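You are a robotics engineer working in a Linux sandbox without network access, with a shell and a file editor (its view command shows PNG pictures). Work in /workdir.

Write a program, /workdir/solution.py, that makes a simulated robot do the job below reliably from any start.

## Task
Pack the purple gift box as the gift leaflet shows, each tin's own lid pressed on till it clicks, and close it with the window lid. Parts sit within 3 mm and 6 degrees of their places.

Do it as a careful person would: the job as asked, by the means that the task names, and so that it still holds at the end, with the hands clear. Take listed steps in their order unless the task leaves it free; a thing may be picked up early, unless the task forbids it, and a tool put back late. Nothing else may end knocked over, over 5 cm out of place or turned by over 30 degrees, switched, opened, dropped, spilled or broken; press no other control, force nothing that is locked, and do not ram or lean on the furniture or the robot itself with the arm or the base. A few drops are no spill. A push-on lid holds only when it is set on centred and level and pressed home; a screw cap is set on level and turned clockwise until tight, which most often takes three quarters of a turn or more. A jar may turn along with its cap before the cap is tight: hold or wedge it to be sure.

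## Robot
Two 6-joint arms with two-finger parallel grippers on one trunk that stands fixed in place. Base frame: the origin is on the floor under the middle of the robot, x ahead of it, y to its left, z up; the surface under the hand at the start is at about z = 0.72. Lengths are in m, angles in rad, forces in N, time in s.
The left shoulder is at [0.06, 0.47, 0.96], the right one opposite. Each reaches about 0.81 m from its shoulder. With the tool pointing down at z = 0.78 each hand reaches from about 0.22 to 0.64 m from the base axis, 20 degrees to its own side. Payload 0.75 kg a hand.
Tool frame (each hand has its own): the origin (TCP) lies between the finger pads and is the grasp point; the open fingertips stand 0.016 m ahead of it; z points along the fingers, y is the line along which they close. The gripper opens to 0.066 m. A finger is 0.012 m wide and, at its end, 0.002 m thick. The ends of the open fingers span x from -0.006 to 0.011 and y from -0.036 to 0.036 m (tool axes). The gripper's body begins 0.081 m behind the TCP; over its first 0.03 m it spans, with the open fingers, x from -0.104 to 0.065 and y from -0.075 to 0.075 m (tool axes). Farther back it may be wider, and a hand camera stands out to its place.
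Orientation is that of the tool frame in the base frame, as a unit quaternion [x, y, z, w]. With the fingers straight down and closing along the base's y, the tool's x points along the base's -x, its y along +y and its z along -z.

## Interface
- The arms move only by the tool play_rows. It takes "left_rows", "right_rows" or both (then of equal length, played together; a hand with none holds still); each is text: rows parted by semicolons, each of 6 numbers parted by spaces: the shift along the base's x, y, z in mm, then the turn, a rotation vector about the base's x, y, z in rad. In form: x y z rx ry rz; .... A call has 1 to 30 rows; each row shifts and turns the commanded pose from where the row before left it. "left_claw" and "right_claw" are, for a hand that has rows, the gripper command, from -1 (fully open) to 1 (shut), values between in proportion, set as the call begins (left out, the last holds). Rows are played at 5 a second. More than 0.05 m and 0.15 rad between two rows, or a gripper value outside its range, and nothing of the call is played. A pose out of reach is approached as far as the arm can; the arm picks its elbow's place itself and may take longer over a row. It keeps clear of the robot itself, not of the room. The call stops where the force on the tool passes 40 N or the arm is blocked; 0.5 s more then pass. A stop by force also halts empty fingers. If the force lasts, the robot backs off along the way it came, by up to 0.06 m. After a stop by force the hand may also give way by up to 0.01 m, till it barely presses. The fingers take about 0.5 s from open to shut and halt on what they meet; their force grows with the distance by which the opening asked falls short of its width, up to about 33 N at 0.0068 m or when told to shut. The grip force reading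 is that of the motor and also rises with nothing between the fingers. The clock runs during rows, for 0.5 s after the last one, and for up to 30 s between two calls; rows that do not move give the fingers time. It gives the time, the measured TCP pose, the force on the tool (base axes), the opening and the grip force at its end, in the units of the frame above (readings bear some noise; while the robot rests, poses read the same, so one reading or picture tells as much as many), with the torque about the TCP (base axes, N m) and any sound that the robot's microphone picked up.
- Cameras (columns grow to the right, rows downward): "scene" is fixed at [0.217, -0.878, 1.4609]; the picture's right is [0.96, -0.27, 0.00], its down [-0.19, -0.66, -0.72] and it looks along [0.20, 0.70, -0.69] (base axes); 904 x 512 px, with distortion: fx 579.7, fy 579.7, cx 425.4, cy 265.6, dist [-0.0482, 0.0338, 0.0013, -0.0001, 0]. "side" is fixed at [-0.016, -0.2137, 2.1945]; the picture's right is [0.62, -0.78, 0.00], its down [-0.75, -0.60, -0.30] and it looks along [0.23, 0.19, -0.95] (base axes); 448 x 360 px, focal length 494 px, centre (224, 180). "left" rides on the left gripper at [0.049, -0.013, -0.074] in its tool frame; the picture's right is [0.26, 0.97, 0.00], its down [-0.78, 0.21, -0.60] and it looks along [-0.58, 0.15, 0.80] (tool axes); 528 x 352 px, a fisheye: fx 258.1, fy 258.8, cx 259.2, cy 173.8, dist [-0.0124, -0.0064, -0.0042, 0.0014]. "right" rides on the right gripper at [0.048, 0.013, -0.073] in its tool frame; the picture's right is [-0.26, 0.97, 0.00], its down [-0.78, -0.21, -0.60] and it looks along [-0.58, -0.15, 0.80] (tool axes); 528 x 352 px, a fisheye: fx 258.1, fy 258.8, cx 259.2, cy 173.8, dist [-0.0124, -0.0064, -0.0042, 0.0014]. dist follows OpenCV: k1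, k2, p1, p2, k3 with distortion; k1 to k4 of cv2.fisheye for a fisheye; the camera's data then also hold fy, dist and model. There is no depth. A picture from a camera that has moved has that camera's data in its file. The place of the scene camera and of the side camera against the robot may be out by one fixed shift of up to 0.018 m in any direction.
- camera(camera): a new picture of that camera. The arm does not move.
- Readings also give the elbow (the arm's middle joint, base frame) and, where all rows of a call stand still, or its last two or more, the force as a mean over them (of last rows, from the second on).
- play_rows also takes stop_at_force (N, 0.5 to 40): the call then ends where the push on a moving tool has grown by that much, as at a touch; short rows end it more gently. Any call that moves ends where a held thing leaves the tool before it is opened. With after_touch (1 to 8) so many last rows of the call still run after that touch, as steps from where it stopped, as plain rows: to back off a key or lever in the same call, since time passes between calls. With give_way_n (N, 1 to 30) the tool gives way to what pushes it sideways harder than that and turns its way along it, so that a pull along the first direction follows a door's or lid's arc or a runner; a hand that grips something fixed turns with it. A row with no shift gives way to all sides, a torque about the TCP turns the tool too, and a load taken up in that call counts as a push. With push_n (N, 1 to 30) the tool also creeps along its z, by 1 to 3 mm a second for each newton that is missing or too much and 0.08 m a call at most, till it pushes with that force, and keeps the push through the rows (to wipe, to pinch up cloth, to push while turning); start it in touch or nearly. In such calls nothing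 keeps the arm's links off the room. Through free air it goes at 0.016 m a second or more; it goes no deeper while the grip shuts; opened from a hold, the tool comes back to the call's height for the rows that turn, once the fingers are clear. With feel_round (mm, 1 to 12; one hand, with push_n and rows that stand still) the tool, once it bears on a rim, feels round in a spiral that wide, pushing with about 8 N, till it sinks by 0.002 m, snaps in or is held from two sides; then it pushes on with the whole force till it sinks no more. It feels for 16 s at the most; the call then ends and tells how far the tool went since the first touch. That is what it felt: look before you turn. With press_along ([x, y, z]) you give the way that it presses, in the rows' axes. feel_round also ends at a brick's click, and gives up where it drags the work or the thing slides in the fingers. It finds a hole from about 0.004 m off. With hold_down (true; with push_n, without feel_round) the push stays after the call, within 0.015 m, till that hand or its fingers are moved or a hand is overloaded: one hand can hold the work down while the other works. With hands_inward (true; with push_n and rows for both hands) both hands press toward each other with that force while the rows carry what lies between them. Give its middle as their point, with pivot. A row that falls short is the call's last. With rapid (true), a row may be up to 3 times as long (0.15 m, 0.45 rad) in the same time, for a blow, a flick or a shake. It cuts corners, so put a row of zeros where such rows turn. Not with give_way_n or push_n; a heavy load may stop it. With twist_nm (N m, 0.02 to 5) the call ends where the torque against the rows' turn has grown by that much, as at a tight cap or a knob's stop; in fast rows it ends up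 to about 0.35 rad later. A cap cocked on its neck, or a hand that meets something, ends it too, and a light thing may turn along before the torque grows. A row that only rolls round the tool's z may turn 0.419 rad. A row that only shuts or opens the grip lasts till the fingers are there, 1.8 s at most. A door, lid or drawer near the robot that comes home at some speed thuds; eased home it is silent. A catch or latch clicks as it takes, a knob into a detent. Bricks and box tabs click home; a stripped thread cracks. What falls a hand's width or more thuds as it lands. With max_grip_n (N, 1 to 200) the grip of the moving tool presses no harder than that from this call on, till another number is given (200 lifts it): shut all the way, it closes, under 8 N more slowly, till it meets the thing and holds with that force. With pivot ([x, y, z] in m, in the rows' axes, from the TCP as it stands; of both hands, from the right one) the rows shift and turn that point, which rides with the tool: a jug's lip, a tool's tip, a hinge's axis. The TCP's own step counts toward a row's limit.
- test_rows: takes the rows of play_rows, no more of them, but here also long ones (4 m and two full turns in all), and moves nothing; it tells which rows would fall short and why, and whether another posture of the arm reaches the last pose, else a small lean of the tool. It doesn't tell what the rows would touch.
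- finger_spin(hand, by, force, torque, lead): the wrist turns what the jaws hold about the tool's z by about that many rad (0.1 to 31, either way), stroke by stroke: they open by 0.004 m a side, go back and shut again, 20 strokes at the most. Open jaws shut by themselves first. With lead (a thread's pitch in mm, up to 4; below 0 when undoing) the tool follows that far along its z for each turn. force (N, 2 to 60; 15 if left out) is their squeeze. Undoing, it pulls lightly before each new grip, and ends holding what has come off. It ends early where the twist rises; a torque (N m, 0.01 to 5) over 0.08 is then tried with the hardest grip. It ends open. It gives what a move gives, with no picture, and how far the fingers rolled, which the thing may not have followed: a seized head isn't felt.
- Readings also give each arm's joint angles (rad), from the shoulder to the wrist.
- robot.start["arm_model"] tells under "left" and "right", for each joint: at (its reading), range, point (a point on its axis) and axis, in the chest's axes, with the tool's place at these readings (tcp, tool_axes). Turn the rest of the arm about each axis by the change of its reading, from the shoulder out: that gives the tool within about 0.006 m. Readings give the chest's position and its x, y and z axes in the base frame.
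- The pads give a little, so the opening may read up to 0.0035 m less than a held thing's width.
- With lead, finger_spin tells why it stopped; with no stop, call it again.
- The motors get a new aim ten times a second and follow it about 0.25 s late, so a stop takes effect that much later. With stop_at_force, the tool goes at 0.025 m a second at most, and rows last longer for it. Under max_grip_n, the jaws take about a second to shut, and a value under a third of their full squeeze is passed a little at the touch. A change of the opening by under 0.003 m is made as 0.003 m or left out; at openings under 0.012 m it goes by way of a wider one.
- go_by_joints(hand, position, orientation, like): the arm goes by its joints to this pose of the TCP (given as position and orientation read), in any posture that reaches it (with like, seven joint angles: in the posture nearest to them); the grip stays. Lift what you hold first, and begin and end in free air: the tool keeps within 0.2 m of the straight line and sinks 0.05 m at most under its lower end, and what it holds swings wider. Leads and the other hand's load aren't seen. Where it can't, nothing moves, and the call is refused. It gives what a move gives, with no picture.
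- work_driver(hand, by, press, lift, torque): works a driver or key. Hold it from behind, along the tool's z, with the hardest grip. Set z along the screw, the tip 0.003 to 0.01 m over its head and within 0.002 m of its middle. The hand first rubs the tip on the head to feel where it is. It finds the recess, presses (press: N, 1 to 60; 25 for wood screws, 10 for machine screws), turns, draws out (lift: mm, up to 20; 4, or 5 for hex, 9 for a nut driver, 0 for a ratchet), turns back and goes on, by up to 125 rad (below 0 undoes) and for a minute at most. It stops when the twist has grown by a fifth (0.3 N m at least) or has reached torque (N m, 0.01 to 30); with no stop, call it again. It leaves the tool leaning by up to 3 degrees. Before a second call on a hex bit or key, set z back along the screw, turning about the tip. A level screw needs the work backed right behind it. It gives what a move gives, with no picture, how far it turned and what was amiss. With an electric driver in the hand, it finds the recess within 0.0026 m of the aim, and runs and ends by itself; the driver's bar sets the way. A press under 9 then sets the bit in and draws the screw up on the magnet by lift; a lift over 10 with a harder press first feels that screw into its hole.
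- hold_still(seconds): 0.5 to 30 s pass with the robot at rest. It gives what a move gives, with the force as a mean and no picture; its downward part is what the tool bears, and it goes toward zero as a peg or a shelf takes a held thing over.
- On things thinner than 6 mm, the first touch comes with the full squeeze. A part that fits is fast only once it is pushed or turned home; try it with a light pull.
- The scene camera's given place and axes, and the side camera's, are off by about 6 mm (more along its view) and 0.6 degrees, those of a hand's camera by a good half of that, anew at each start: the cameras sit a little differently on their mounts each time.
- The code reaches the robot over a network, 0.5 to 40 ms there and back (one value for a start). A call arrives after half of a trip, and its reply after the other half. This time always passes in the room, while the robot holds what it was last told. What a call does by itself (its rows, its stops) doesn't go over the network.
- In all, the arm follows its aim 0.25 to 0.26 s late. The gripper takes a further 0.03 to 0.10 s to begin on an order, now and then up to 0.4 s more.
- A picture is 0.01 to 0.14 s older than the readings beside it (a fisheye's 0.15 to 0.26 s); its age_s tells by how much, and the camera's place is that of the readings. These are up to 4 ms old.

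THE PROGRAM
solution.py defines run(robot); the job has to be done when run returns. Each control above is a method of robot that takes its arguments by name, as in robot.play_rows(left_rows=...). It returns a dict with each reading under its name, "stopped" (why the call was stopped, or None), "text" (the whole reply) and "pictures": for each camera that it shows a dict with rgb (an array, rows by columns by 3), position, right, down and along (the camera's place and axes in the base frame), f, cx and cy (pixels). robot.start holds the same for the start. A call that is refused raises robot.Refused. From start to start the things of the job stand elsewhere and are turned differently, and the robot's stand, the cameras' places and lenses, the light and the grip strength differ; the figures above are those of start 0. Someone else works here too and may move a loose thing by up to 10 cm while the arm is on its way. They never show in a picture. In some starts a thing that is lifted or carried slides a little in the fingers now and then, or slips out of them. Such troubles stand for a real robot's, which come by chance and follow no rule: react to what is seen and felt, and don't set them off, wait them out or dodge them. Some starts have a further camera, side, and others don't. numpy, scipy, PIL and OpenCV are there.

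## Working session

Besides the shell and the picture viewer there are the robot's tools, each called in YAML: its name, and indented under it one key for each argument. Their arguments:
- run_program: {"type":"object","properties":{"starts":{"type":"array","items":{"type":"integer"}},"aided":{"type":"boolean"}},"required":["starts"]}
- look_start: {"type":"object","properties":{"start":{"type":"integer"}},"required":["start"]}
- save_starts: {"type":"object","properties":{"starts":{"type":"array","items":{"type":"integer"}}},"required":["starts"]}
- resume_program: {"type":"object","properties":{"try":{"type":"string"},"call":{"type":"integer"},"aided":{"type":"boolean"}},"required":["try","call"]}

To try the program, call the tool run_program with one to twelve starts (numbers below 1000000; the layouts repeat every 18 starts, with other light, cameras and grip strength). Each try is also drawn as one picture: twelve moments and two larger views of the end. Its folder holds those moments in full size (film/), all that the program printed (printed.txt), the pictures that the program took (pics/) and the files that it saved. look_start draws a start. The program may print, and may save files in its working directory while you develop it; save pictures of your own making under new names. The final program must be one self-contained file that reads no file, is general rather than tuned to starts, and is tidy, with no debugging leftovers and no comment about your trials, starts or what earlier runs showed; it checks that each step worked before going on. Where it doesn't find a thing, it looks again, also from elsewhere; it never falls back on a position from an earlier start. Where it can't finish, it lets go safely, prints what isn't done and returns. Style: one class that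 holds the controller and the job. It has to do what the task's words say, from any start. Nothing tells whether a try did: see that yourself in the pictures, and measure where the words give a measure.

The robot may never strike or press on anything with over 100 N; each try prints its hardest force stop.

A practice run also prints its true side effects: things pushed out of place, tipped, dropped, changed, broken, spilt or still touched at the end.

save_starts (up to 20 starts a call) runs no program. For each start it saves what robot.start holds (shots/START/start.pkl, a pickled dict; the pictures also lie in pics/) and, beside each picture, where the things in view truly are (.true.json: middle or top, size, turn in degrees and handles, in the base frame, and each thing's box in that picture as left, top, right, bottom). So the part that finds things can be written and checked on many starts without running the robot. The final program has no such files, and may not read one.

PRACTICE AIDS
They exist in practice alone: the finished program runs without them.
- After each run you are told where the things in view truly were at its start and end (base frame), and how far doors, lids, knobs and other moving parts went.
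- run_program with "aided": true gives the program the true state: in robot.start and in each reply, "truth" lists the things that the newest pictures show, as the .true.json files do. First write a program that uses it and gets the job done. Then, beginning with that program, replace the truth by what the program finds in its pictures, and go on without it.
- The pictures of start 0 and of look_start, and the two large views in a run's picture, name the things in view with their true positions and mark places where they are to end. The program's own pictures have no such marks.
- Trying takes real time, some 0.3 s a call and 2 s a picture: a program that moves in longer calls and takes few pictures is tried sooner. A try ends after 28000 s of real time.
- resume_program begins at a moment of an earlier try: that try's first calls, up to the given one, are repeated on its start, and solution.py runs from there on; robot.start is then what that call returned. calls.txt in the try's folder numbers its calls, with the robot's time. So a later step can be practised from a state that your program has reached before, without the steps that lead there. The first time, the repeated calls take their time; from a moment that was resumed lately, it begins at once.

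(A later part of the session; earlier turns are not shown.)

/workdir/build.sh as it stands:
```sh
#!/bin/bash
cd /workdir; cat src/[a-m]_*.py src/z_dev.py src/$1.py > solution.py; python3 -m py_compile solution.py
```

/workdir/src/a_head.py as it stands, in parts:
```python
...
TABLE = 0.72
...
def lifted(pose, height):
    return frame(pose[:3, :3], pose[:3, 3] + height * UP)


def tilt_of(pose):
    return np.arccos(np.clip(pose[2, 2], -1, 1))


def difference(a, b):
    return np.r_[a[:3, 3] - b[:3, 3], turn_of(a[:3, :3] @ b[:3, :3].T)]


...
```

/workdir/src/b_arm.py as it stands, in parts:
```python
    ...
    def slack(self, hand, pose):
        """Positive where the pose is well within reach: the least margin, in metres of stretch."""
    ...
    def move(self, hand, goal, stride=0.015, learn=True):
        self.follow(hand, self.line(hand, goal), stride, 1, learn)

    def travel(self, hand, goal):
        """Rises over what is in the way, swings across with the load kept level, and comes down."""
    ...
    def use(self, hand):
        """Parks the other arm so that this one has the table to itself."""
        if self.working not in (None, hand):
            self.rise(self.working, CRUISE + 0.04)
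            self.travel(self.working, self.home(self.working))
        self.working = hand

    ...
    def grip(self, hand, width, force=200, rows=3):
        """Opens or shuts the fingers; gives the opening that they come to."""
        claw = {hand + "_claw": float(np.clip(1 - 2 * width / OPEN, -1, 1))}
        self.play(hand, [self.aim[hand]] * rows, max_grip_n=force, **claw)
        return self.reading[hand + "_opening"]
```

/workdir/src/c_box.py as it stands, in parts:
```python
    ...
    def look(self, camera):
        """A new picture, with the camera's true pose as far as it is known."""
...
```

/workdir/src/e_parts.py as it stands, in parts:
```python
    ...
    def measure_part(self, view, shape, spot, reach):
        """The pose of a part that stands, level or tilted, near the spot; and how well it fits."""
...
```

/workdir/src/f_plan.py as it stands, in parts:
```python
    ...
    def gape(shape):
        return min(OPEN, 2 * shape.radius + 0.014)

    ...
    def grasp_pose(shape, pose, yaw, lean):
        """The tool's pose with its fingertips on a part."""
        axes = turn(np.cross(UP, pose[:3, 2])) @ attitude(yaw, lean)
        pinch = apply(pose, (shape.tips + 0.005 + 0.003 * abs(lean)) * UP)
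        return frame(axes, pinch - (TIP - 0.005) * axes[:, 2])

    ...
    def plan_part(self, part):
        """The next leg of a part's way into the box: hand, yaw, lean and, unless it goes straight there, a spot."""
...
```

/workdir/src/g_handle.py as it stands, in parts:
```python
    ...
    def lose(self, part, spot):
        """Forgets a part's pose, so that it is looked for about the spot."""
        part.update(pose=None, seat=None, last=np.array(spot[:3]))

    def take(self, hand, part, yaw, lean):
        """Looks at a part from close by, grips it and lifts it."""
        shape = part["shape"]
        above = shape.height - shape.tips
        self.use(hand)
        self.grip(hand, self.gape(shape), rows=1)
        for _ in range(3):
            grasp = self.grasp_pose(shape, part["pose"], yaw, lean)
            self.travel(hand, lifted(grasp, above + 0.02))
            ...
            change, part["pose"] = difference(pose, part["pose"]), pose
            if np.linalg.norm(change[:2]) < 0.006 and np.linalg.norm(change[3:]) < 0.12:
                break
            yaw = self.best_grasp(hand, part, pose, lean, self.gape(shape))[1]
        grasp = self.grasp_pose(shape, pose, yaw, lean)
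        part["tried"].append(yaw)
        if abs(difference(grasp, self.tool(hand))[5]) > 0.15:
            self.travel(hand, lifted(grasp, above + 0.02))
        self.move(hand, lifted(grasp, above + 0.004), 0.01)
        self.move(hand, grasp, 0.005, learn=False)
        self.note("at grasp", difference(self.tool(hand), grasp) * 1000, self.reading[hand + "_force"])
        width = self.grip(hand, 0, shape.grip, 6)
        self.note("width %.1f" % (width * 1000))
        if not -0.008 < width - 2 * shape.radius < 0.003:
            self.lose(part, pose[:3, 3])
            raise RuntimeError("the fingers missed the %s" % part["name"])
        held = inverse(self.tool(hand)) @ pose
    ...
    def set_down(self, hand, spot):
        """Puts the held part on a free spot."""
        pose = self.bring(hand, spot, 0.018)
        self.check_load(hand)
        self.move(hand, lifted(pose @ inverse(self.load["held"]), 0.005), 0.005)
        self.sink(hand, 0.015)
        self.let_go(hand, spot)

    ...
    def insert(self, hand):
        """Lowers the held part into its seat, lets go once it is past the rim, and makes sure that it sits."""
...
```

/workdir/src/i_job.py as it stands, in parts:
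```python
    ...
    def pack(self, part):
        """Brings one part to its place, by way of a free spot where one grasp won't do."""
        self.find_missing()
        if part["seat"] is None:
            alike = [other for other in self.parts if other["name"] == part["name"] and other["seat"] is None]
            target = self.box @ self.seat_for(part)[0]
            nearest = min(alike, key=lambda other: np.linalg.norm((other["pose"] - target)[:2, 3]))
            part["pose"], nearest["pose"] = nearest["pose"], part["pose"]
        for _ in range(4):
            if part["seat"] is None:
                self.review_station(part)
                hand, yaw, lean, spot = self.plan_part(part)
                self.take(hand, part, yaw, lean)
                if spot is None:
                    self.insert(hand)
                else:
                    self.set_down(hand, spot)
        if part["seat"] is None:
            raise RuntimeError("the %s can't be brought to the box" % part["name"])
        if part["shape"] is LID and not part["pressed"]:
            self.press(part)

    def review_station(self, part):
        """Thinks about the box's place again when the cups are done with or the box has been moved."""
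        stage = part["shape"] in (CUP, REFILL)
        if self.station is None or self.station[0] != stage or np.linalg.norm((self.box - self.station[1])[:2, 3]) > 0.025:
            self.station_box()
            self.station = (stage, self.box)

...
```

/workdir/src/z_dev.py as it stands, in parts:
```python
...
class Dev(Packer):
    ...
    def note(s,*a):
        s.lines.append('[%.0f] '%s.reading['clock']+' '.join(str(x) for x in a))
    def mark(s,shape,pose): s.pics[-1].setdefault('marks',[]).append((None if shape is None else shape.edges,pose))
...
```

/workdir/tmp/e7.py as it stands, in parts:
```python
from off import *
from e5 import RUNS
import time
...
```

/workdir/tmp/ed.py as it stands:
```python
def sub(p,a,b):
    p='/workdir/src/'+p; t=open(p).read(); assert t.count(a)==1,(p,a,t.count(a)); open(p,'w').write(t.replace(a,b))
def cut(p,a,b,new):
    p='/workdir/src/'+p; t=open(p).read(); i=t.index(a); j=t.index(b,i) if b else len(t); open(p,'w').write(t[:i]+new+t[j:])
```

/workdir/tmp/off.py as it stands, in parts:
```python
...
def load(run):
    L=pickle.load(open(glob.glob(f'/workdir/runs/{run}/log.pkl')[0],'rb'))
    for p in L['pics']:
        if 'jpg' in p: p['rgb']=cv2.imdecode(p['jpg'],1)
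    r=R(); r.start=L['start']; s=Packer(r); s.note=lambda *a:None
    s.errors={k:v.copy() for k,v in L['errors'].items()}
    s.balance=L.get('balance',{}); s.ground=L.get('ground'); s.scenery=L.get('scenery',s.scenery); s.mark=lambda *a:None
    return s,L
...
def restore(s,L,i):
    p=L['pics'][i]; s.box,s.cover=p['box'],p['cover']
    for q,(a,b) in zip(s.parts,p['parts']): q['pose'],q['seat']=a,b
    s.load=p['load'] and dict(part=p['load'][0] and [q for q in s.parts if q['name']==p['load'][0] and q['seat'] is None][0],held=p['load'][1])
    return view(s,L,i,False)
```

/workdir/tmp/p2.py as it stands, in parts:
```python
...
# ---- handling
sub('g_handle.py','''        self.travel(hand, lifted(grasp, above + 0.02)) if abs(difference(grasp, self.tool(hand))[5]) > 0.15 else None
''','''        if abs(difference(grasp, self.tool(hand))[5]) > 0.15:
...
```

```bash
cd /workdir/tmp && python3 - <<'E'
from ed import *
cut('g_handle.py','    def take(self','        self.move(hand, lifted(grasp, above + 0.004), 0.01)','''    def approach(self, hand, part, yaw, lean):
        """Goes over a part and measures it from close by; True if it stands as planned for."""
        shape = part["shape"]
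        self.use(hand)
        self.grip(hand, self.gape(shape), rows=1)
        self.travel(hand, lifted(self.grasp_pose(shape, part["pose"], yaw, lean), shape.height - shape.tips + 0.02))
        pose, score = self.measure_part(self.look(hand), shape, part["pose"][:3, 3], 0.02)
        self.note("seen", difference(pose, part["pose"]) * 1000, "foot %.1f tilt %.2f score %.2f" % (
            (pose[2, 3] - TABLE) * 1000, tilt_of(pose), score))
        self.mark(shape, pose)
        if score < 0.28:
            self.lose(part, part["pose"][:3, 3])
            raise RuntimeError("the %s isn't where it was" % part["name"])
        change, part["pose"] = difference(pose, part["pose"]), pose
        in_reach = self.slack(hand, self.grasp_pose(shape, pose, yaw, lean)) > -0.003
        return in_reach and np.linalg.norm(change[:2]) < 0.006 and np.linalg.norm(change[3:]) < 0.12

    def take(self, hand, part, yaw, lean):
        """Grips a part and lifts it."""
        shape, pose = part["shape"], part["pose"]
        above = shape.height - shape.tips
        grasp = self.grasp_pose(shape, pose, yaw, lean)
        part["tried"].append(yaw)
''')
sub('i_job.py','''        for _ in range(4):
            if part["seat"] is None:
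                self.review_station(part)
                hand, yaw, lean, spot = self.plan_part(part)
                self.take(hand, part, yaw, lean)
                if spot is None:
                    self.insert(hand)
                else:
                    self.set_down(hand, spot)
        if part["seat"] is None:
            raise RuntimeError("the %s can't be brought to the box" % part["name"])
''','''        looks = 0
        while part["seat"] is None:
            looks += 1
            if looks > 10:
                raise RuntimeError("the %s can't be brought to the box" % part["name"])
            self.review_station(part)
            hand, yaw, lean, spot = self.plan_part(part)
            if self.approach(hand, part, yaw, lean) or looks % 3 == 0:
                self.take(hand, part, yaw, lean)
                if spot is None:
                    self.insert(hand)
                else:
                    self.set_down(hand, spot)
''')
E
python3 - <<'E'
import sys; sys.argv=['x']
import os; os.chdir('/workdir/tmp'); sys.path.insert(0,'.')
from off import *
for run,i in (('019_start22',None),('019_start19',None)):
    s,L=load(run); i=[k for k,p in enumerate(L['pics']) if p['tag'].startswith(('take','station'))][0]; restore(s,L,i)
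    pickle.dump(dict(ground=s.ground,scenery=s.scenery,cover=s.cover,box=s.box,poses=[p['pose'] for p in s.parts]),open('surv_%s.pkl'%run,'wb'))
E
sed -i "s/^from e5 import RUNS/from e5 import RUNS\nRUNS=RUNS+['019_start19','019_start22']/" e7.py; (python3 e7.py 0 > e7a.txt 2>&1 & python3 e7.py 1 > e7b.txt 2>&1; wait); cat e7a.txt e7b.txt | cut -c1-520
```

```text
017_start18 3s [4.71 -> 2.96 of 116 pinch 0.20 [-100.   10. -250.]] cuL:0.0/0 cuL:0.0/0 cuL:0.1/2 cuL:0.3/-3 reL:0.0/0 reL:0.0/0 reL:0.1/2 reL:0.1/3 meR:0.0/0 meR:0.0/0 meR:0.2/-2 tuR:0.2/-3 tiR:0.1/0 tiR:0.0/-2 tiR:0.0/0 liR:0.1/0 liR:0.0/0 liR:0.0/0 cover (np.float64(0.0), 0.0)
017_start23 5s [5.18 -> 2.36 of 257 pinch 0.39 [-150.  -10.    0.]] cuL:0.0/0 cuL:0.0/0 cuL:0.0/0 cuL:0.0/0 reL:0.0/0 reL:0.0/0 reL:0.0/0 reL:0.0/0 meR:0.7/3> meL:0.2/3 meR:0.1/2 meR:0.7/7> meR:0.0/0 tuR:0.0/0 tiR:0.2/4 tiR:0.0/2 tiR:0.0/0 liR:0.3/4 liR:0.0/2 liR:0.0/0 cover (np.float64(0.0), 0.0)
017_start25 13s [20.54 -> 11.03 of 827 pinch 0.10 [-130.  -30. -120.]] cuL:0.4/0> cuR:0.0/2 cuR:0.1/3 cuL:0.4/0> cuR:0.0/2 cuL:0.5/0> cuR:0.1/2 reL:0.4/0> reR:0.0/2 reL:0.4/0> reR:0.0/2 reL:0.4/0> reR:0.0/2 reL:0.5/0> reR:0.1/2 meR:0.1/2 meR:0.0/0 meR:0.6/6> meR:0.0/0 tuR:0.0/0 tiR:0.0/0 tiR:0.0/0 tiR:0.2/3 liR:0.0/0 liR:0.4/4 liR:0.0/0 [12.00 -> 3.91 of 271 pinch 1.10 [  10.   90. -120.]] cover (np.float64(6.0), 0.0)
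017_start28 6s [5.29 -> 2.25 of 498 pinch 0.23 [-80.  10. 120.]] cuL:0.0/0 cuL:0.1/-2 cuL:0.1/-2 cuL:0.1/2 reL:0.0/0 reL:0.0/0 reL:0.0/0 reL:0.1/2 [1.48 -> 1.41 of 325 pinch 0.10 [  0. -40.   0.]] meR:0.0/0 meR:0.0/0 meR:0.2/4 tuR:0.0/0 tiR:0.0/0 tiR:0.0/0 tiR:0.1/2 liR:0.0/0 liR:0.6/6> liR:0.0/0 liR:0.1/2 cover (np.float64(0.02), 0.0)
017_start32 6s [14.76 -> 4.17 of 537 pinch 0.11 [ -90.   20. -120.]] cuL:0.2/4 cuL:0.1/2 cuL:0.0/0 cuL:0.0/0 reL:0.2/4 reL:0.1/2 reL:0.0/0 reL:0.0/0 meR:0.3/4 meR:0.2/3 meR:0.6/6> meL:0.0/0 tuR:0.1/2 tiR:0.0/2 tiR:0.0/0 tiR:0.0/0 liR:0.0/2 liR:0.6/4 liR:0.0/0 cover (np.float64(0.16), 0.15)
019_start22 7s [12.77 -> 3.71 of 501 pinch 0.10 [ -70.   40. -250.]] cuL:0.3/3 cuL:0.0/2 cuL:0.0/0 cuL:0.0/0 reL:0.2/3 reL:0.0/2 reL:0.0/0 reL:0.0/0 meR:0.7/7> meL:0.1/2 meR:0.2/4 meR:0.8/8> meL:0.0/0 tuR:0.1/2 tiR:0.0/2 tiR:0.0/0 tiR:0.0/0 liR:0.0/2 liR:0.7/7> liR:0.0/0 liR:0.0/0 cover (np.float64(0.15), 0.15)
017_start21 4s [9.42 -> 5.34 of 127 pinch 0.31 [-140.   -0.    0.]] cuL:0.0/0 cuR:0.0/0 cuL:0.2/4 cuL:0.6/5> cuR:0.0/0 reL:0.0/0 reL:0.1/2 reL:0.2/4 reR:0.2/3 meR:0.0/0 meR:0.0/0 meR:0.1/0 tuR:0.0/0 tiR:0.0/0 tiR:0.0/0 tiR:0.0/0 liR:0.0/0 liR:0.0/0 liR:0.0/0 cover (np.float64(0.3), 0.3)
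017_start24 5s cuL:0.1/-2 cuL:0.0/0 cuL:0.1/-2 cuL:0.2/-3 reL:0.1/2 reL:0.0/0 reL:0.0/0 reL:0.0/0 [4.14 -> 3.65 of 426 pinch 0.10 [-60. -30. 400.]] meL:0.4/4 meL:0.1/3 meR:0.1/3 tuR:0.4/4 tiR:0.1/2 tiR:0.0/0 tiR:0.0/0 liR:0.1/2 liR:0.6/4 liR:0.0/0 cover (np.float64(0.0), 0.0)
017_start26 4s [5.33 -> 2.06 of 816 pinch 0.20 [-110.  -20.  250.]] cuL:0.1/2 cuL:0.1/-2 cuL:0.1/-2 cuL:0.0/0 reL:0.1/2 reL:0.0/0 reL:0.0/0 reL:0.0/0 meR:0.2/3 meR:0.1/2 meR:0.2/4 tuR:0.0/0 tiR:0.0/0 tiR:0.0/0 tiR:0.0/0 liR:0.0/0 liR:0.2/4 liR:0.0/0 cover (np.float64(0.0), 0.0)
017_start30 4s [10.49 -> 3.05 of 252 pinch 0.23 [-140.   10.    0.]] cuL:0.0/0 cuL:0.0/0 cuL:0.0/0 cuL:0.2/3 reL:0.0/0 reL:0.0/0 reL:0.0/0 reL:0.1/3 meR:0.2/3 meR:0.0/0 meR:0.2/3 tuR:0.0/0 tiR:0.3/4 tiR:0.1/2 tiR:0.1/3 liR:0.3/4 liR:0.2/4 liR:0.0/0 cover (np.float64(0.23), 0.15)
019_start19 5s [3.00 -> 1.94 of 437 pinch 0.28 [-90.  -0.   0.]] cuL:0.1/-2 cuL:0.0/0 cuL:1.0/-3> cuL:0.0/0 cuL:0.2/-2 reL:0.0/0 reL:0.0/0 reL:0.0/0 reL:0.1/2 meR:0.4/3 meR:0.0/0 meR:0.1/2 tuR:0.0/0 tiR:0.2/3 tiR:0.1/2 tiR:0.0/0 liR:0.2/3 liR:0.0/0 liR:0.0/0 cover (np.float64(0.0), 0.0)
```

```bash
cd /workdir && ./build.sh xx && cp -r src bak/src_020
```

```text
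(no output)
```

run_program:
  starts: [40,43,29,34]
  aided: true

```text
start 40: the program ran to its end; ended at 826 s after 574 calls; force stops 0; side effects: none; picture: runs/020_start40/film.png
truly, at the start (base frame, m): purple gift box middle [0.483, -0.048, 0.73], turned -162.0 degrees; gold gift candle middle [0.474, -0.495, 0.739], turned 114.0 degrees; black gift candle middle [0.502, -0.384, 0.745], turned 82.0 degrees; silver gift candle middle [0.625, -0.44, 0.745], turned 13.0 degrees; red tea light cup middle [0.357, 0.384, 0.734], turned 158.0 degrees; tea light refill middle [0.438, 0.358, 0.74], turned 0.0 degrees; red tea light cup middle [0.369, 0.287, 0.734], turned 0.0 degrees; tea light refill middle [0.438, 0.287, 0.74], turned 0.0 degrees; red tea light cup middle [0.369, 0.216, 0.734], turned 0.0 degrees; tea light refill middle [0.438, 0.216, 0.74], turned 0.0 degrees; red tea light cup middle [0.345, 0.109, 0.733], turned 104.0 degrees; tea light refill middle [0.458, 0.13, 0.74], turned 51.0 degrees; pink wax melt middle [0.541, -0.225, 0.735], turned 0.0 degrees; green wax melt middle [0.473, -0.198, 0.735], turned -165.0 degrees; orange wax melt middle [0.709, -0.19, 0.73], turned 29.0 degrees; blue match tube middle [0.378, -0.319, 0.747], turned 88.0 degrees
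truly, at the end (base frame, m): purple gift box middle [0.406, -0.002, 0.73], turned -174.0 degrees; gold gift candle middle [0.478, -0.04, 0.744], turned 164.0 degrees; black gift candle middle [0.41, -0.046, 0.744], turned 117.0 degrees; silver gift candle middle [0.342, -0.053, 0.744], turned 65.0 degrees; red tea light cup middle [0.329, 0.002, 0.733], turned 144.0 degrees; tea light refill middle [0.329, 0.001, 0.742], turned -26.0 degrees; red tea light cup middle [0.38, 0.007, 0.733], turned -17.0 degrees; tea light refill middle [0.38, 0.006, 0.742], turned -25.0 degrees; red tea light cup middle [0.429, 0.012, 0.733], turned -7.0 degrees; tea light refill middle [0.429, 0.011, 0.742], turned -17.0 degrees; red tea light cup middle [0.481, 0.017, 0.733], turned 122.0 degrees; tea light refill middle [0.482, 0.018, 0.742], turned 56.0 degrees; pink wax melt middle [0.476, 0.061, 0.734], turned 41.0 degrees; green wax melt middle [0.426, 0.056, 0.734], turned -100.0 degrees; orange wax melt middle [0.374, 0.051, 0.734], turned 87.0 degrees; blue match tube middle [0.324, 0.045, 0.746], turned 168.0 degrees
Mishap: the black lid isn't where it was
Mishap: the black lid is out of reach
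Mishap: the black lid is out of reach
Mishap: the black lid is out of reach
Mishap: the black lid is out of reach
Mishap: the black lid is out of reach
Mishap: the black lid is out of reach
Stopped: the black lid is out of reach. Not done: black lid, silver lid, window lid.

start 43: the program ran to its end; ended at 1624 s after 1174 calls; force stops 0; side effects: none; picture: runs/020_start43/film.png
truly, at the start (base frame, m): purple gift box middle [0.585, -0.101, 0.73], turned -173.0 degrees; gold gift candle middle [0.569, -0.534, 0.739], turned 110.0 degrees; black gift candle middle [0.516, -0.431, 0.745], turned -91.0 degrees; silver gift candle middle [0.706, -0.468, 0.745], turned -103.0 degrees; red tea light cup middle [0.398, 0.319, 0.734], turned -70.0 degrees; tea light refill middle [0.477, 0.308, 0.74], turned 3.0 degrees; red tea light cup middle [0.412, 0.233, 0.734], turned 3.0 degrees; tea light refill middle [0.48, 0.25, 0.74], turned 32.0 degrees; red tea light cup middle [0.416, 0.162, 0.734], turned 3.0 degrees; tea light refill middle [0.485, 0.166, 0.74], turned 3.0 degrees; red tea light cup middle [0.409, 0.056, 0.733], turned 19.0 degrees; tea light refill middle [0.489, 0.095, 0.74], turned 3.0 degrees; pink wax melt middle [0.605, -0.264, 0.735], turned -1.0 degrees; green wax melt middle [0.549, -0.252, 0.735], turned 180.0 degrees; orange wax melt middle [0.718, -0.247, 0.735], turned -17.0 degrees; blue match tube middle [0.447, -0.374, 0.747], turned -22.0 degrees
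truly, at the end (base frame, m): purple gift box middle [0.459, -0.099, 0.73], turned 157.0 degrees; gold gift candle middle [0.506, -0.167, 0.744], turned 140.0 degrees; black gift candle middle [0.443, -0.139, 0.744], turned -78.0 degrees; silver gift candle middle [0.379, -0.114, 0.744], turned -82.0 degrees; red tea light cup middle [0.394, -0.058, 0.733], turned -51.0 degrees; tea light refill middle [0.395, -0.058, 0.742], turned 6.0 degrees; red tea light cup middle [0.441, -0.078, 0.733], turned -27.0 degrees; tea light refill middle [0.44, -0.078, 0.742], turned -4.0 degrees; red tea light cup middle [0.488, -0.098, 0.733], turned -35.0 degrees; tea light refill middle [0.487, -0.098, 0.742], turned -47.0 degrees; red tea light cup middle [0.535, -0.118, 0.733], turned 41.0 degrees; tea light refill middle [0.535, -0.117, 0.742], turned -17.0 degrees; pink wax melt middle [0.552, -0.078, 0.734], turned 11.0 degrees; green wax melt middle [0.505, -0.057, 0.734], turned -159.0 degrees; orange wax melt middle [0.458, -0.038, 0.734], turned -55.0 degrees; blue match tube middle [0.411, -0.017, 0.746], turned 15.0 degrees
Mishap: the red cup can't be brought to its place in this grasp
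Mishap: the refill doesn't sit in its place
Mishap: the black lid didn't click
Mishap: the fingers missed the black lid
Mishap: the black lid is not to be seen
Mishap: the black lid is not to be seen
Mishap: the black lid is not to be seen
Mishap: the black lid is not to be seen
Mishap: the black lid is not to be seen
Stopped: the black lid is not to be seen. Not done: black lid, silver lid, window lid.

start 29: the program ran to its end; ended at 312 s after 205 calls; force stops 0; side effects: none; picture: runs/020_start29/film.png
truly, at the start (base frame, m): purple gift box middle [0.554, -0.098, 0.73], turned -86.0 degrees; gold gift candle middle [0.523, -0.538, 0.739], turned 69.0 degrees; black gift candle middle [0.506, -0.445, 0.745], turned -90.0 degrees; silver gift candle middle [0.679, -0.477, 0.745], turned -174.0 degrees; red tea light cup middle [0.418, 0.321, 0.734], turned 0.0 degrees; tea light refill middle [0.482, 0.333, 0.74], turned -137.0 degrees; red tea light cup middle [0.418, 0.25, 0.734], turned 0.0 degrees; tea light refill middle [0.514, 0.24, 0.74], turned -21.0 degrees; red tea light cup middle [0.384, 0.168, 0.732], turned 148.0 degrees; tea light refill middle [0.487, 0.179, 0.74], turned 0.0 degrees; red tea light cup middle [0.389, 0.05, 0.728], turned 96.0 degrees; tea light refill middle [0.49, 0.085, 0.74], turned -52.0 degrees; pink wax melt middle [0.58, -0.268, 0.735], turned -7.0 degrees; green wax melt middle [0.527, -0.281, 0.735], turned 154.0 degrees; orange wax melt middle [0.694, -0.192, 0.73], turned -126.0 degrees; blue match tube middle [0.44, -0.424, 0.747], turned 97.0 degrees
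truly, at the end (base frame, m): purple gift box middle [0.428, -0.096, 0.73], turned -86.0 degrees; gold gift candle middle [0.523, -0.538, 0.739], turned 69.0 degrees; black gift candle middle [0.506, -0.445, 0.745], turned -90.0 degrees; silver gift candle middle [0.679, -0.477, 0.745], turned -174.0 degrees; red tea light cup middle [0.418, 0.321, 0.734], turned 0.0 degrees; tea light refill middle [0.482, 0.333, 0.74], turned -137.0 degrees; red tea light cup middle [0.418, 0.25, 0.734], turned 0.0 degrees; tea light refill middle [0.514, 0.24, 0.74], turned -21.0 degrees; red tea light cup middle [0.415, -0.071, 0.733], turned 43.0 degrees; tea light refill middle [0.487, 0.179, 0.74], turned 0.0 degrees; red tea light cup middle [0.411, -0.021, 0.733], turned 95.0 degrees; tea light refill middle [0.49, 0.085, 0.74], turned -52.0 degrees; pink wax melt middle [0.58, -0.268, 0.735], turned -7.0 degrees; green wax melt middle [0.527, -0.281, 0.735], turned 154.0 degrees; orange wax melt middle [0.694, -0.192, 0.73], turned -126.0 degrees; blue match tube middle [0.44, -0.424, 0.747], turned 97.0 degrees
Mishap: the red cup can't be brought to its place in this grasp
Mishap: the red cup is out of reach
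Mishap: the red cup is out of reach
Mishap: the red cup is out of reach
Mishap: the red cup is out of reach
Mishap: the red cup is out of reach
Mishap: the red cup is out of reach
Mishap: the red cup is out of reach
Stopped: the red cup is out of reach. Not done: red cup, red cup, refill, refill, refill, refill, pink melt, green melt, orange melt, blue tube, gold tin, black tin, silver tin, gold lid, black lid, silver lid, window lid.

start 34: the program ran to its end; ended at 1449 s after 944 calls; force stops 0; side effects: none; picture: runs/020_start34/film.png
truly, at the start (base frame, m): purple gift box middle [0.597, -0.106, 0.73], turned 164.0 degrees; gold gift candle middle [0.572, -0.461, 0.745], turned 172.0 degrees; black gift candle middle [0.488, -0.484, 0.745], turned 98.0 degrees; silver gift candle middle [0.676, -0.459, 0.745], turned -93.0 degrees; red tea light cup middle [0.422, 0.302, 0.734], turned 0.0 degrees; tea light refill middle [0.491, 0.302, 0.74], turned 0.0 degrees; red tea light cup middle [0.39, 0.226, 0.733], turned 68.0 degrees; tea light refill middle [0.491, 0.231, 0.74], turned 0.0 degrees; red tea light cup middle [0.422, 0.16, 0.734], turned 0.0 degrees; tea light refill middle [0.491, 0.16, 0.74], turned 0.0 degrees; red tea light cup middle [0.422, 0.089, 0.734], turned 0.0 degrees; tea light refill middle [0.491, 0.089, 0.74], turned 0.0 degrees; pink wax melt middle [0.568, -0.266, 0.735], turned -13.0 degrees; green wax melt middle [0.508, -0.279, 0.735], turned -3.0 degrees; orange wax melt middle [0.706, -0.274, 0.735], turned -88.0 degrees; blue match tube middle [0.443, -0.316, 0.747], turned 121.0 degrees
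truly, at the end (base frame, m): purple gift box middle [0.455, -0.035, 0.73], turned 171.0 degrees; gold gift candle middle [0.515, -0.09, 0.744], turned -153.0 degrees; black gift candle middle [0.448, -0.079, 0.744], turned 149.0 degrees; silver gift candle middle [0.38, -0.068, 0.744], turned -70.0 degrees; red tea light cup middle [0.382, -0.012, 0.733], turned 10.0 degrees; tea light refill middle [0.382, -0.012, 0.742], turned 6.0 degrees; red tea light cup middle [0.431, -0.02, 0.733], turned -73.0 degrees; tea light refill middle [0.432, -0.02, 0.742], turned -1.0 degrees; red tea light cup middle [0.481, -0.028, 0.733], turned -14.0 degrees; tea light refill middle [0.482, -0.028, 0.742], turned -19.0 degrees; red tea light cup middle [0.532, -0.036, 0.733], turned -26.0 degrees; tea light refill middle [0.532, -0.036, 0.742], turned -60.0 degrees; pink wax melt middle [0.539, 0.008, 0.734], turned 22.0 degrees; green wax melt middle [0.489, 0.015, 0.734], turned 61.0 degrees; orange wax melt middle [0.438, 0.024, 0.734], turned -49.0 degrees; blue match tube middle [0.389, 0.033, 0.746], turned 162.0 degrees
Mishap: the red cup can't be brought to its place in this grasp
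Mishap: the refill isn't where it was
The box is packed and closed.
```

```bash
cd /workdir && python3 tmp/sumry.py 020_40 | cut -c1-230 | tail -14; grep -n "black lid\|MISHAP" runs/020_start40/log.txt | cut -c1-200 | head -12
```

```text
110 orange melt 0.00 0.66 0.725, 0 :: R0.75 s0.57 L0.00 s0.60 |0.5 d6.4 
116 blue tube 0.00 0.51 0.725, 0 :: R0.15 s0.53 |0.8 d6.8 
123 gold tin 0.00 0.69 0.725, 0 :: R0.15 s0.74 |0.7 d5.7 
130 black tin 0.00 0.71 0.725, 0 :: R0.00 s0.70 |0.9 d6.4 
137 silver tin 0.00 0.53 0.725, 0 :: R0.00 s0.54 t0.26 |4.4 w d6.6 
143 gold lid 0.00 0.69 (np.int64(0), array([-1., 0.]), np.float64(158.0)) :: R0.15 s0.72 |0.9 d9.4 
145 R0.68 s0.07  MISHAP the black lid isn't where it was
150 R0.00  MISHAP the black lid is out of reach
151 R0.00  MISHAP the black lid is out of reach
152 R0.00  MISHAP the black lid is out of reach
153 R0.00  MISHAP the black lid is out of reach
154 R0.00  MISHAP the black lid is out of reach
155 R0.00  MISHAP the black lid is out of reach
155  real 788
66:[122] located black lid [ 452. -304.  738.] 0.68
549:[768] plan black lid 0.73 right yaw 0.26 lean 0.68 [ 490. -150.  720.] [9.0, 9.0, np.float64(1.61), np.float64(1.22), np.float64(9.73), np.float64(0.73), np.float64(0.73), np.float64(0.73)]
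552:[774] MISHAP the black lid isn't where it was
559:[795] located black lid [ 776. -360.  732.] 0.57
560:[795] plan black lid 4.90 right yaw 0.00 lean 0.00 [ 445. -150.  720.] [9.0, 9.0, np.float64(5.78), np.float64(5.1), 13.9, np.float64(4.9), np.float64(4.9), np.float64(4.9)]
561:[795] MISHAP the black lid is out of reach
564:[804] plan black lid 4.90 right yaw 0.00 lean 0.00 [ 445. -150.  720.] [9.0, 9.0, np.float64(5.78), np.float64(5.1), 13.9, np.float64(4.9), np.float64(4.9), np.float64(4.9)]
565:[804] MISHAP the black lid is out of reach
568:[808] plan black lid 4.90 right yaw 0.00 lean 0.00 [ 445. -150.  720.] [9.0, 9.0, np.float64(5.78), np.float64(5.1), 13.9, np.float64(4.9), np.float64(4.9), np.float64(4.9)]
569:[808] MISHAP the black lid is out of reach
572:[812] plan black lid 4.90 right yaw 0.00 lean 0.00 [ 445. -150.  720.] [9.0, 9.0, np.float64(5.78), np.float64(5.1), 13.9, np.float64(4.9), np.float64(4.9), np.float64(4.9)]
573:[812] MISHAP the black lid is out of reach
```

```bash
cd /workdir && sed -n '/plan red cup/,$p' runs/020_start29/log.txt | grep -v "sink\|box \|surprise" | cut -c1-200 | tail -42
```

```text
[243] seen [ 5.4  0.3 -0.1  1.1  0.7  0. ] foot 5.9 tilt 0.00 score 0.71
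[246] at grasp [ 1.  -1.5  2.3 -2.8 -8.2  4.6] [0.2, -0.1, 3.5]
[248] width 39.4
[248] pic 49 left check_load<take
[248]   held [ 0.7  1.5 -0.7  2.1  4.  -1. ] 0.64
[250] release 0.00
[253] pic 50 left check_load<hover
[253]   held [ 0.   0.5  0.2  0.4 -0.7 -0.2] 0.67
[256]   -1 [ 0.8 -2.   5.2 -8.  -5.5  1.2] [1.9, -4.3, 1.8]
[261] pic 51 left check_load<insert
[261]   held [ -1.4  -0.2   0.5   0.4 -67.8  -0.4] 0.57
[261]   depth 4.2 [3.  1.4 0.8] 0.08
[265] pic 52 left check_seat<insert
[268] pic 53 left check_seat<insert
[268] SEAT red cup 0.00 0.75 (np.int64(0), array([-1.,  0.]), np.float64(240.0)) [(0.725, 0)]
[268] plan red cup 9.00 left yaw 0.00 lean 0.00 None [9.0, 9.0, np.float64(9.4), np.float64(9.4), np.float64(9.4), np.float64(9.4), np.float64(9.61), np.float64(9.54)]
[268] MISHAP the red cup is out of reach
[286] pic 54 right sight_box<revisit_box
[286] sight right 0.045 1.15 375 411 [-3.7  1.9 -0.2 -2.1 -5.2 -1.1]
[286] plan red cup 9.00 left yaw 0.00 lean 0.00 None [9.0, 9.0, np.float64(9.4), np.float64(9.4), np.float64(9.4), np.float64(9.4), np.float64(9.61), np.float64(9.54)]
[286] MISHAP the red cup is out of reach
[291] pic 55 right sight_box<revisit_box
[291] sight right 0.045 1.18 379 419 [-0.2 -0.1 -0.5 -1.2 -3.4  0.7]
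[291] plan red cup 9.00 left yaw 0.00 lean 0.00 None [9.0, 9.0, np.float64(9.4), np.float64(9.4), np.float64(9.4), np.float64(9.4), np.float64(9.6), np.float64(9.54)]
[291] MISHAP the red cup is out of reach
[295] pic 56 right sight_box<revisit_box
[295] sight right 0.045 1.18 383 420 [ 0.  -0.3 -0.4 -1.2 -4.6 -0.6]
[295] plan red cup 9.00 left yaw 0.00 lean 0.00 None [9.0, 9.0, np.float64(9.4), np.float64(9.4), np.float64(9.4), np.float64(9.4), np.float64(9.61), np.float64(9.54)]
[295] MISHAP the red cup is out of reach
[299] pic 57 right sight_box<revisit_box
[299] sight right 0.045 1.20 395 422 [-0.1  0.3 -0.1 -1.7 -4.5  0. ]
[299] plan red cup 9.00 left yaw 0.00 lean 0.00 None [9.0, 9.0, np.float64(9.4), np.float64(9.4), np.float64(9.4), np.float64(9.4), np.float64(9.6), np.float64(9.54)]
[299] MISHAP the red cup is out of reach
[304] pic 58 right sight_box<revisit_box
[304] sight right 0.045 1.21 389 421 [ 0.4  0.4  1.   0.7 -6.1  0.6]
[304] plan red cup 9.00 left yaw 0.00 lean 0.00 None [9.0, 9.0, np.float64(9.4), np.float64(9.4), np.float64(9.4), np.float64(9.4), np.float64(9.61), np.float64(9.54)]
[304] MISHAP the red cup is out of reach
[308] pic 59 right sight_box<revisit_box
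[308] sight right 0.045 1.19 389 425 [-0.4 -0.4 -0.  -2.2 -4.8 -0.3]
[308] plan red cup 9.00 left yaw 0.00 lean 0.00 None [9.0, 9.0, np.float64(9.4), np.float64(9.4), np.float64(9.4), np.float64(9.4), np.float64(9.6), np.float64(9.54)]
[308] MISHAP the red cup is out of reach
[312] real 289
```

```bash
cd /workdir && sed -n '/station/,/^\[243\]/p' runs/020_start29/log.txt | grep -v "sink\|box \|surprise" | cut -c1-200 | head -50; sed -n 549,559p runs/020_start40/log.txt | cut -c1-160; grep "located.*lid" runs/020_start40/log.txt; cat tmp/show.py
```

```text
[92] station 15.28 -> 7.37 of 356
[92] pinch 0.11 right [  0.  -80.3  19. ] [-120.   -0.    0.    0.    0.    0.]
[111] pic 34 right station_box<review_station
[115] pinch at [-1.4  2.   1.1  2.5 -2.7 -0.6] [3.4, 3.1, 4.3]
[117] pinched 0.0024
[130] pic 35 right sight_box<revisit_box
[130] sight right 0.045 1.22 410 434 [-1.1 -0.1 -0.1 -2.6 -1.6  0.8]
[130] dragged [-2.6  1.4  0.   0.   0.  -2.2]
[130] station 5.93 -> 6.83 of 66
[130] plan red cup 0.10 left yaw -0.90 lean 0.15 None [np.float64(0.1), np.float64(0.18)]
[142] pic 36 left approach<pack
[142] seen [ 2.   2.4  1.5 -1.4  0.4 -0. ] foot 1.5 tilt 0.00 score 0.71
[145] at grasp [ 0.1  0.1  0.3 -0.2  0.2 -3.8] [2.0, -0.4, 3.1]
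[148] width 39.2
[148] pic 37 left check_load<take
[148]   held [ 0.2  1.6  0.1  2.1  0.2 -0.3] 0.66
[149] release 0.01
[151] pic 38 left check_load<hover
[151]   held [-0.2  0.3  0.1  1.5 -8.9 -0.2] 0.62
[155]   -1 [ 0.2 -1.7  4.2 -4.6 -7.3  0. ] [3.5, -3.2, 3.4]
[161]    wriggled
[164] pic 39 left check_load<insert
[164]   held [-0.9 -0.2  0.1  1.7 -4.1 -0.3] 0.64
[164]   depth 5.6 [1.3 0.  0.4] 0.01
[168] pic 40 left check_seat<insert
[171] pic 41 left check_seat<insert
[171] SEAT red cup 0.00 0.76 (np.int64(0), array([0., 0.]), np.float64(240.0)) [(0.725, 0)]
[171] plan red cup 0.36 left yaw 1.46 lean 0.42 None [np.float64(0.36), 9.0]
[180] pic 42 left approach<pack
[180] seen [ -0.4  -4.4  -0.6  -7.7 -11.5   0.1] foot 3.7 tilt 0.22 score 0.64
[183] at grasp [ 0.9 -0.  -0.6  0.5 -0.5  1.2] [-6.3, 9.2, 4.4]
[186] width 39.8
[186] pic 43 left check_load<take
[186]   held [ 1.2  2.3 -0.5 -8.6  2.7  4.1] 0.65
[187] release 0.00
[195] pic 44 left check_load<hover
[195]   held [ 0.1 -0.2  0.2 -3.2 -1.4  1.5] 0.67
[198]   -1 [-0.  -1.   3.9  1.3 -2.4 -6.1] [-0.5, 2.1, 4.3]
[204]    wriggled
[209]    wriggled
[209] pic 45 left check_load<insert
[209]   held [  -1.6   -0.2    0.6   -3.3 -176.2    1.2] 0.59
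[209]   depth 0.8 [2.2 0.8 2.2] 0.18
[212] release 9.00
[212] MISHAP the red cup can't be brought to its place in this grasp
[214] release 0.00
[217] pic 46 left check_load<set_down
[217]   held [-0.5  0.3  0.   4.7 32.7 -1.7] 0.51
[234] pic 47 right sight_box<revisit_box
[234] sight right 0.045 1.19 405 442 [-1.5 -0.2  0.1 -2.6 -4.3 -7.1]
[768] plan black lid 0.73 right yaw 0.26 lean 0.68 [ 490. -150.  720.] [9.0, 9.0, np.float64(1.61), np.float64(1.22), np.float64(9.73), np.float64(0.73), np.flo
[774] pic 145 right approach<pack
[774] seen [ 5.9 -9.2  0.   0.   0.   0. ] foot 0.0 tilt 0.00 score 0.07
[774] MISHAP the black lid isn't where it was
[782] pic 146 right sight_box<revisit_box
[782] sight right 0.045 0.68 206 254 [ -0.4   0.2   0.2   1.  -15.6   9. ]
[786] pic 147 right look_about<find_missing
[789] pic 148 right look_about<find_missing
[792] pic 149 right look_about<find_missing
[795] pic 150 right look_about<find_missing
[795] located black lid [ 776. -360.  732.] 0.57
[122] located gold lid [ 540. -304.  738.] 0.71
[122] located black lid [ 452. -304.  738.] 0.68
[122] located silver lid [ 736. -290.  732.] 0.56
[795] located black lid [ 776. -360.  732.] 0.57
from off import *
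ims=[]; labels=[]
for a in sys.argv[1:]:
    if '_' in a: L=pickle.load(open(glob.glob(f'/workdir/runs/{a.replace("_","_start")}/log.pkl')[0],'rb')); run=a; continue
    p=L['pics'][int(a)]; p['rgb']=cv2.imdecode(p['jpg'],1); im=bgr(p)
    if p['rgb'].mean()<70: im=np.clip(im*(80/p['rgb'].mean()),0,255).astype(np.uint8)
    for sh,P in p.get('marks',[]):
        if sh is None: draw(im,p,apply(P,np.r_[rectangle(*COVER[:2])[0],rectangle(*COVER[:2],-COVER[2])[0]]),dots=True)
        else:
            for h,r,_ in sh: draw(im,p,apply(P,ring(24)*r+h*UP),dots=True)
    if im.shape[1]>528: im=cv2.resize(im,(528,299),interpolation=cv2.INTER_AREA)
    ims.append(im); labels.append('%s %s %s'%(run,a,p['tag']))
sheet(ims,'/workdir/tmp/a.png',min(3,len(ims)),labels=labels)
```

View /workdir/runs/020_start40/film.png

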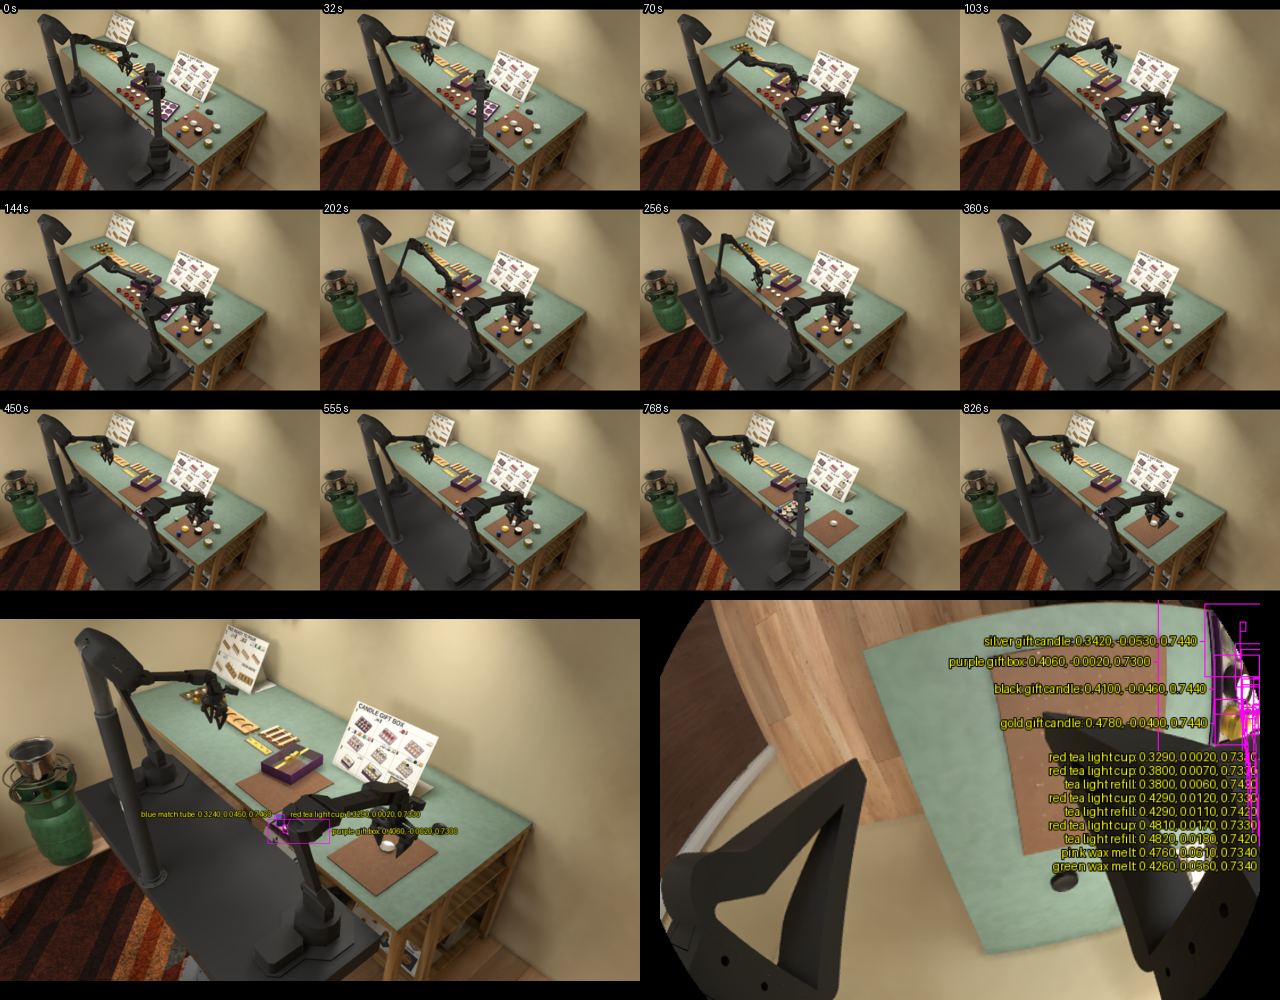

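```bash
cd /workdir && sed -n '/plan black lid/,$p' runs/020_start43/log.txt | grep -v "surprise\|scan<" | cut -c1-150 | head -90; cd tmp; python3 show.py 020_40 144 145 147
```

```text
[1172] plan black lid 0.37 right yaw 0.20 lean 0.42 None [9.0, np.float64(0.37)]
[1176] pic 187 right approach<pack
[1176] seen [-1.4  4.7  1.4  0.  -2.5 -0. ] foot 7.4 tilt 0.00 score 0.64
[1179] at grasp [ 0.1  0.4 -0.3  1.  -5.6 -3.2] [-6.0, -0.5, 6.1]
[1181] width 57.2
[1181] pic 188 right check_load<take
[1181]   held [ -0.8   0.3  -0.2   0.3 -11.2  -0.1] 0.64
[1183] release 0.05
[1186] pic 189 right check_load<hover
[1186]   held [ -0.2  -0.    0.1  -1.4 -16.8   0.6] 0.57
[1186]   box 37 73 [-0.1  1.   2.  -0.1 -1.9 -6.3]
[1190]   -1 [ 0.7  1.   4.7  3.3  1.7 -0.8] [1.9, 1.9, 4.4]
[1191]    sink 2.5: 3.1 -0.9 [0.7 0.7 7.5]
[1192]    sink 5.0: 4.9 -0.7 [1.  0.7 5.8]
[1193]    sink 7.5: 7.1 0.1 [0.8 0.4 3.6]
[1194]    sink 10.0: 9.9 2.5 [ 1.  -0.2  0.8]
[1194]    sink 12.5: 11.1 2.0 [ 1.3  0.2 -0.4]
[1195]    sink 15.0: 12.1 4.2 [ 1.5  0.1 -1.4]
[1195] pic 190 right check_load<insert
[1195]   held [  4.9   0.2  -2.2   1.3 -67.2  -0.2] 0.44
[1195]   depth 4.1 [3.2 2.1 5.7] 0.07
[1198] release 0.02
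[1200] pic 191 right check_load<hover
[1200]   held [ 0.2  1.3  0.3 -1.7  9.2  0.2] 0.53
[1200]   box 61 103 [-0.7 -0.8  1.5 -0.8 -6.3  1.9]
[1204]   -1 [-0.1  0.2  3.2  3.2 -5.1 10.3] [1.6, 2.2, 3.5]
[1205]    sink 2.5: 2.5 -0.3 [0.  0.1 6.6]
[1206]    sink 5.0: 5.2 0.7 [-0.   0.1  4. ]
[1206]    sink 7.5: 6.3 1.3 [0.2 0.6 2.9]
[1207]    sink 10.0: 7.1 3.2 [0.7 0.8 2. ]
[1211]    wriggled
[1211]    sink 10.0: 9.4 3.2 [-0.9  0.8 -0.2]
[1212]    sink 12.5: 9.4 4.4 [-0.6  0.9 -0.3]
[1212] pic 192 right check_load<insert
[1212]   held [  1.7   1.8  -0.9   0.3 -10.7  -0.2] 0.35
[1212]   depth 4.5 [ 3.7 -0.4  6.5] 0.01
[1215] release 0.02
[1216] pic 193 right check_load<hover
[1216]   held [ -1.1  -2.2  -1.5   0.9 153.6  -0.3] 0.32
[1216]   box 56 95 [-0.2 -0.6  1.8 -1.8 -5.7 -1.3]
[1216] release 0.06
[1219] pic 194 right check_load<hover
[1219]   held [-0.6  0.5  0.3 -1.4 -0.   0.7] 0.41
[1219]   box 68 80 [-0.2  2.   2.4  2.8 -1.7  6.2]
[1222]   -1 [ 0.2  0.   4.4 -0.2 -2.5  4. ] [2.4, 1.9, 3.5]
[1223]    sink 2.5: 2.8 -0.4 [ 0.2 -0.   7.6]
[1224]    sink 5.0: 4.4 1.4 [ 0.3 -0.2  6. ]
[1224]    sink 7.5: 7.4 0.6 [ 0.3 -0.5  3. ]
[1225]    sink 10.0: 8.7 2.5 [ 0.5 -0.4  1.7]
[1226]    sink 12.5: 10.0 3.9 [-0.5  0.1  0.3]
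[1230]    wriggled
[1230]    sink 12.5: 11.9 0.8 [ 1.6  0.8 -1.5]
[1231]    sink 15.0: 12.1 4.6 [ 2.   1.  -1.7]
[1231] pic 195 right check_load<insert
[1231]   held [ 5.  -1.7  4.2  2.7  7.4 -1.1] 0.38
[1231]   depth 11.5 [-0.1  1.  -0.5] 0.00
[1234] pic 196 right check_seat<insert
[1234]   box 60 93 [ 1.6 -1.3  1.6  1.2 -2.5 -0.2]
[1237] pic 197 right check_seat<insert
[1237]   box 73 125 [-1.6 -0.4  2.7  6.3 -2.3 10.6]
[1237] SEAT black lid 0.04 0.32 (np.int64(11), array([-1.,  0.]), np.float64(165.0)) 
[1242] pic 198 right press<pack
[1242]   box 33 59 [ -1.1  -0.5   0.9  -0.5  -0.1 -14.5]
[1244]    press -10.3 [ 3.2  1.3 13.3] [ 5.7  4.3 16.1]
[1245]    press -7.3 [ 3.4  1.5 13.4] [ 6.1  3.  20. ]
[1247] MISHAP the black lid didn't click
[1252] pic 199 right sight_box<revisit_box
[1252] sight right 0.045 0.68 218 285 [  0.2   0.3   0.1   6.4 -20.5   1.3]
[1252] plan black lid 0.00 right yaw 0.72 lean 0.00 None [9.0, np.float64(0.0)]
[1255] pic 200 right approach<pack
[1255] seen [   -0.5    -2.9    11.3    48.7   244.3 -2708.1] foot 44.3 tilt 0.18 score 0.47
[1255] plan black lid 0.10 right yaw 3.11 lean 0.00 None [9.0, np.float64(0.1)]
[1261] pic 201 right approach<pack
[1261] seen [ 11.1  -0.7   0.3 -42.  142.2  12.6] foot 44.6 tilt 0.20 score 0.73
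[1261] plan black lid 0.21 right yaw 0.30 lean 0.00 None [9.0, np.float64(0.21)]
[1268] pic 202 right approach<pack
[1268] seen [  -6.     1.5   -0.1 -235.5 -263.6   -1.7] foot 44.5 tilt 0.15 score 0.55
[1271] at grasp [ 0.8  1.   4.1  7.3 -7.3  1.1] [2.3, 2.0, 3.7]
[1275] width 21.3
[1275] MISHAP the fingers missed the black lid
[1281] pic 203 right sight_box<revisit_box
[1281] sight right 0.045 0.67 189 239 [  0.4   0.1   0.6  21.7 -13.4   2.7]
[1283] pic 204 right look_about<find_missing
[1287] pic 205 right look_about<find_missing
[1290] pic 206 right look_about<find_missing
[1294] pic 207 right look_about<find_missing
[1341] MISHAP the black lid is not to be seen
[1350] pic 232 right sight_box<revisit_box
[1350] sight right 0.045 0.66 184 236 [  0.6  -0.1  -0.1  21.9 -13.   -2.2]
[1353] pic 233 right look_about<find_missing
```

View /workdir/tmp/a.png

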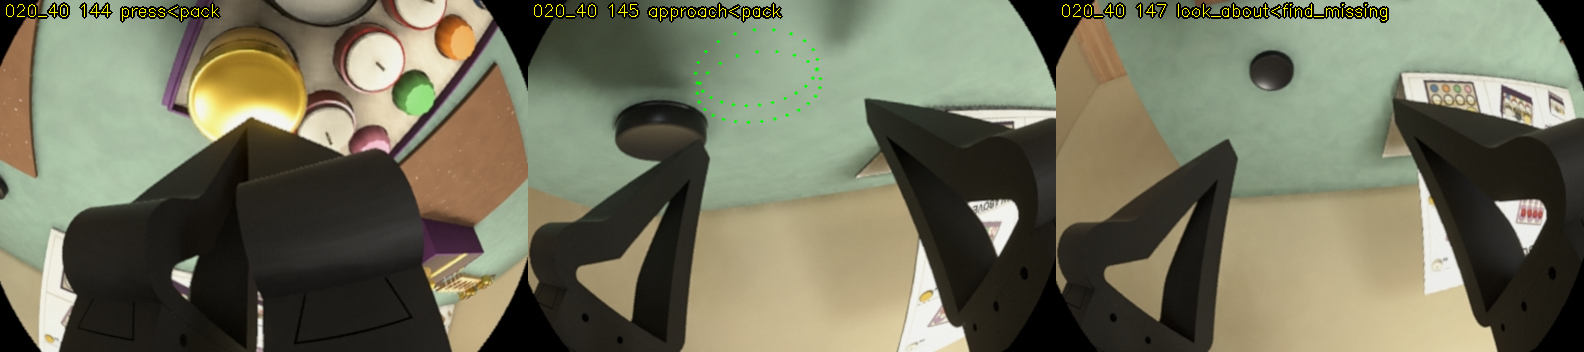

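```bash
cd /workdir/tmp; python3 show.py 020_43 189 190 192 193 195 196 197 198 199 200 201 203
```

```text
(no output)
```

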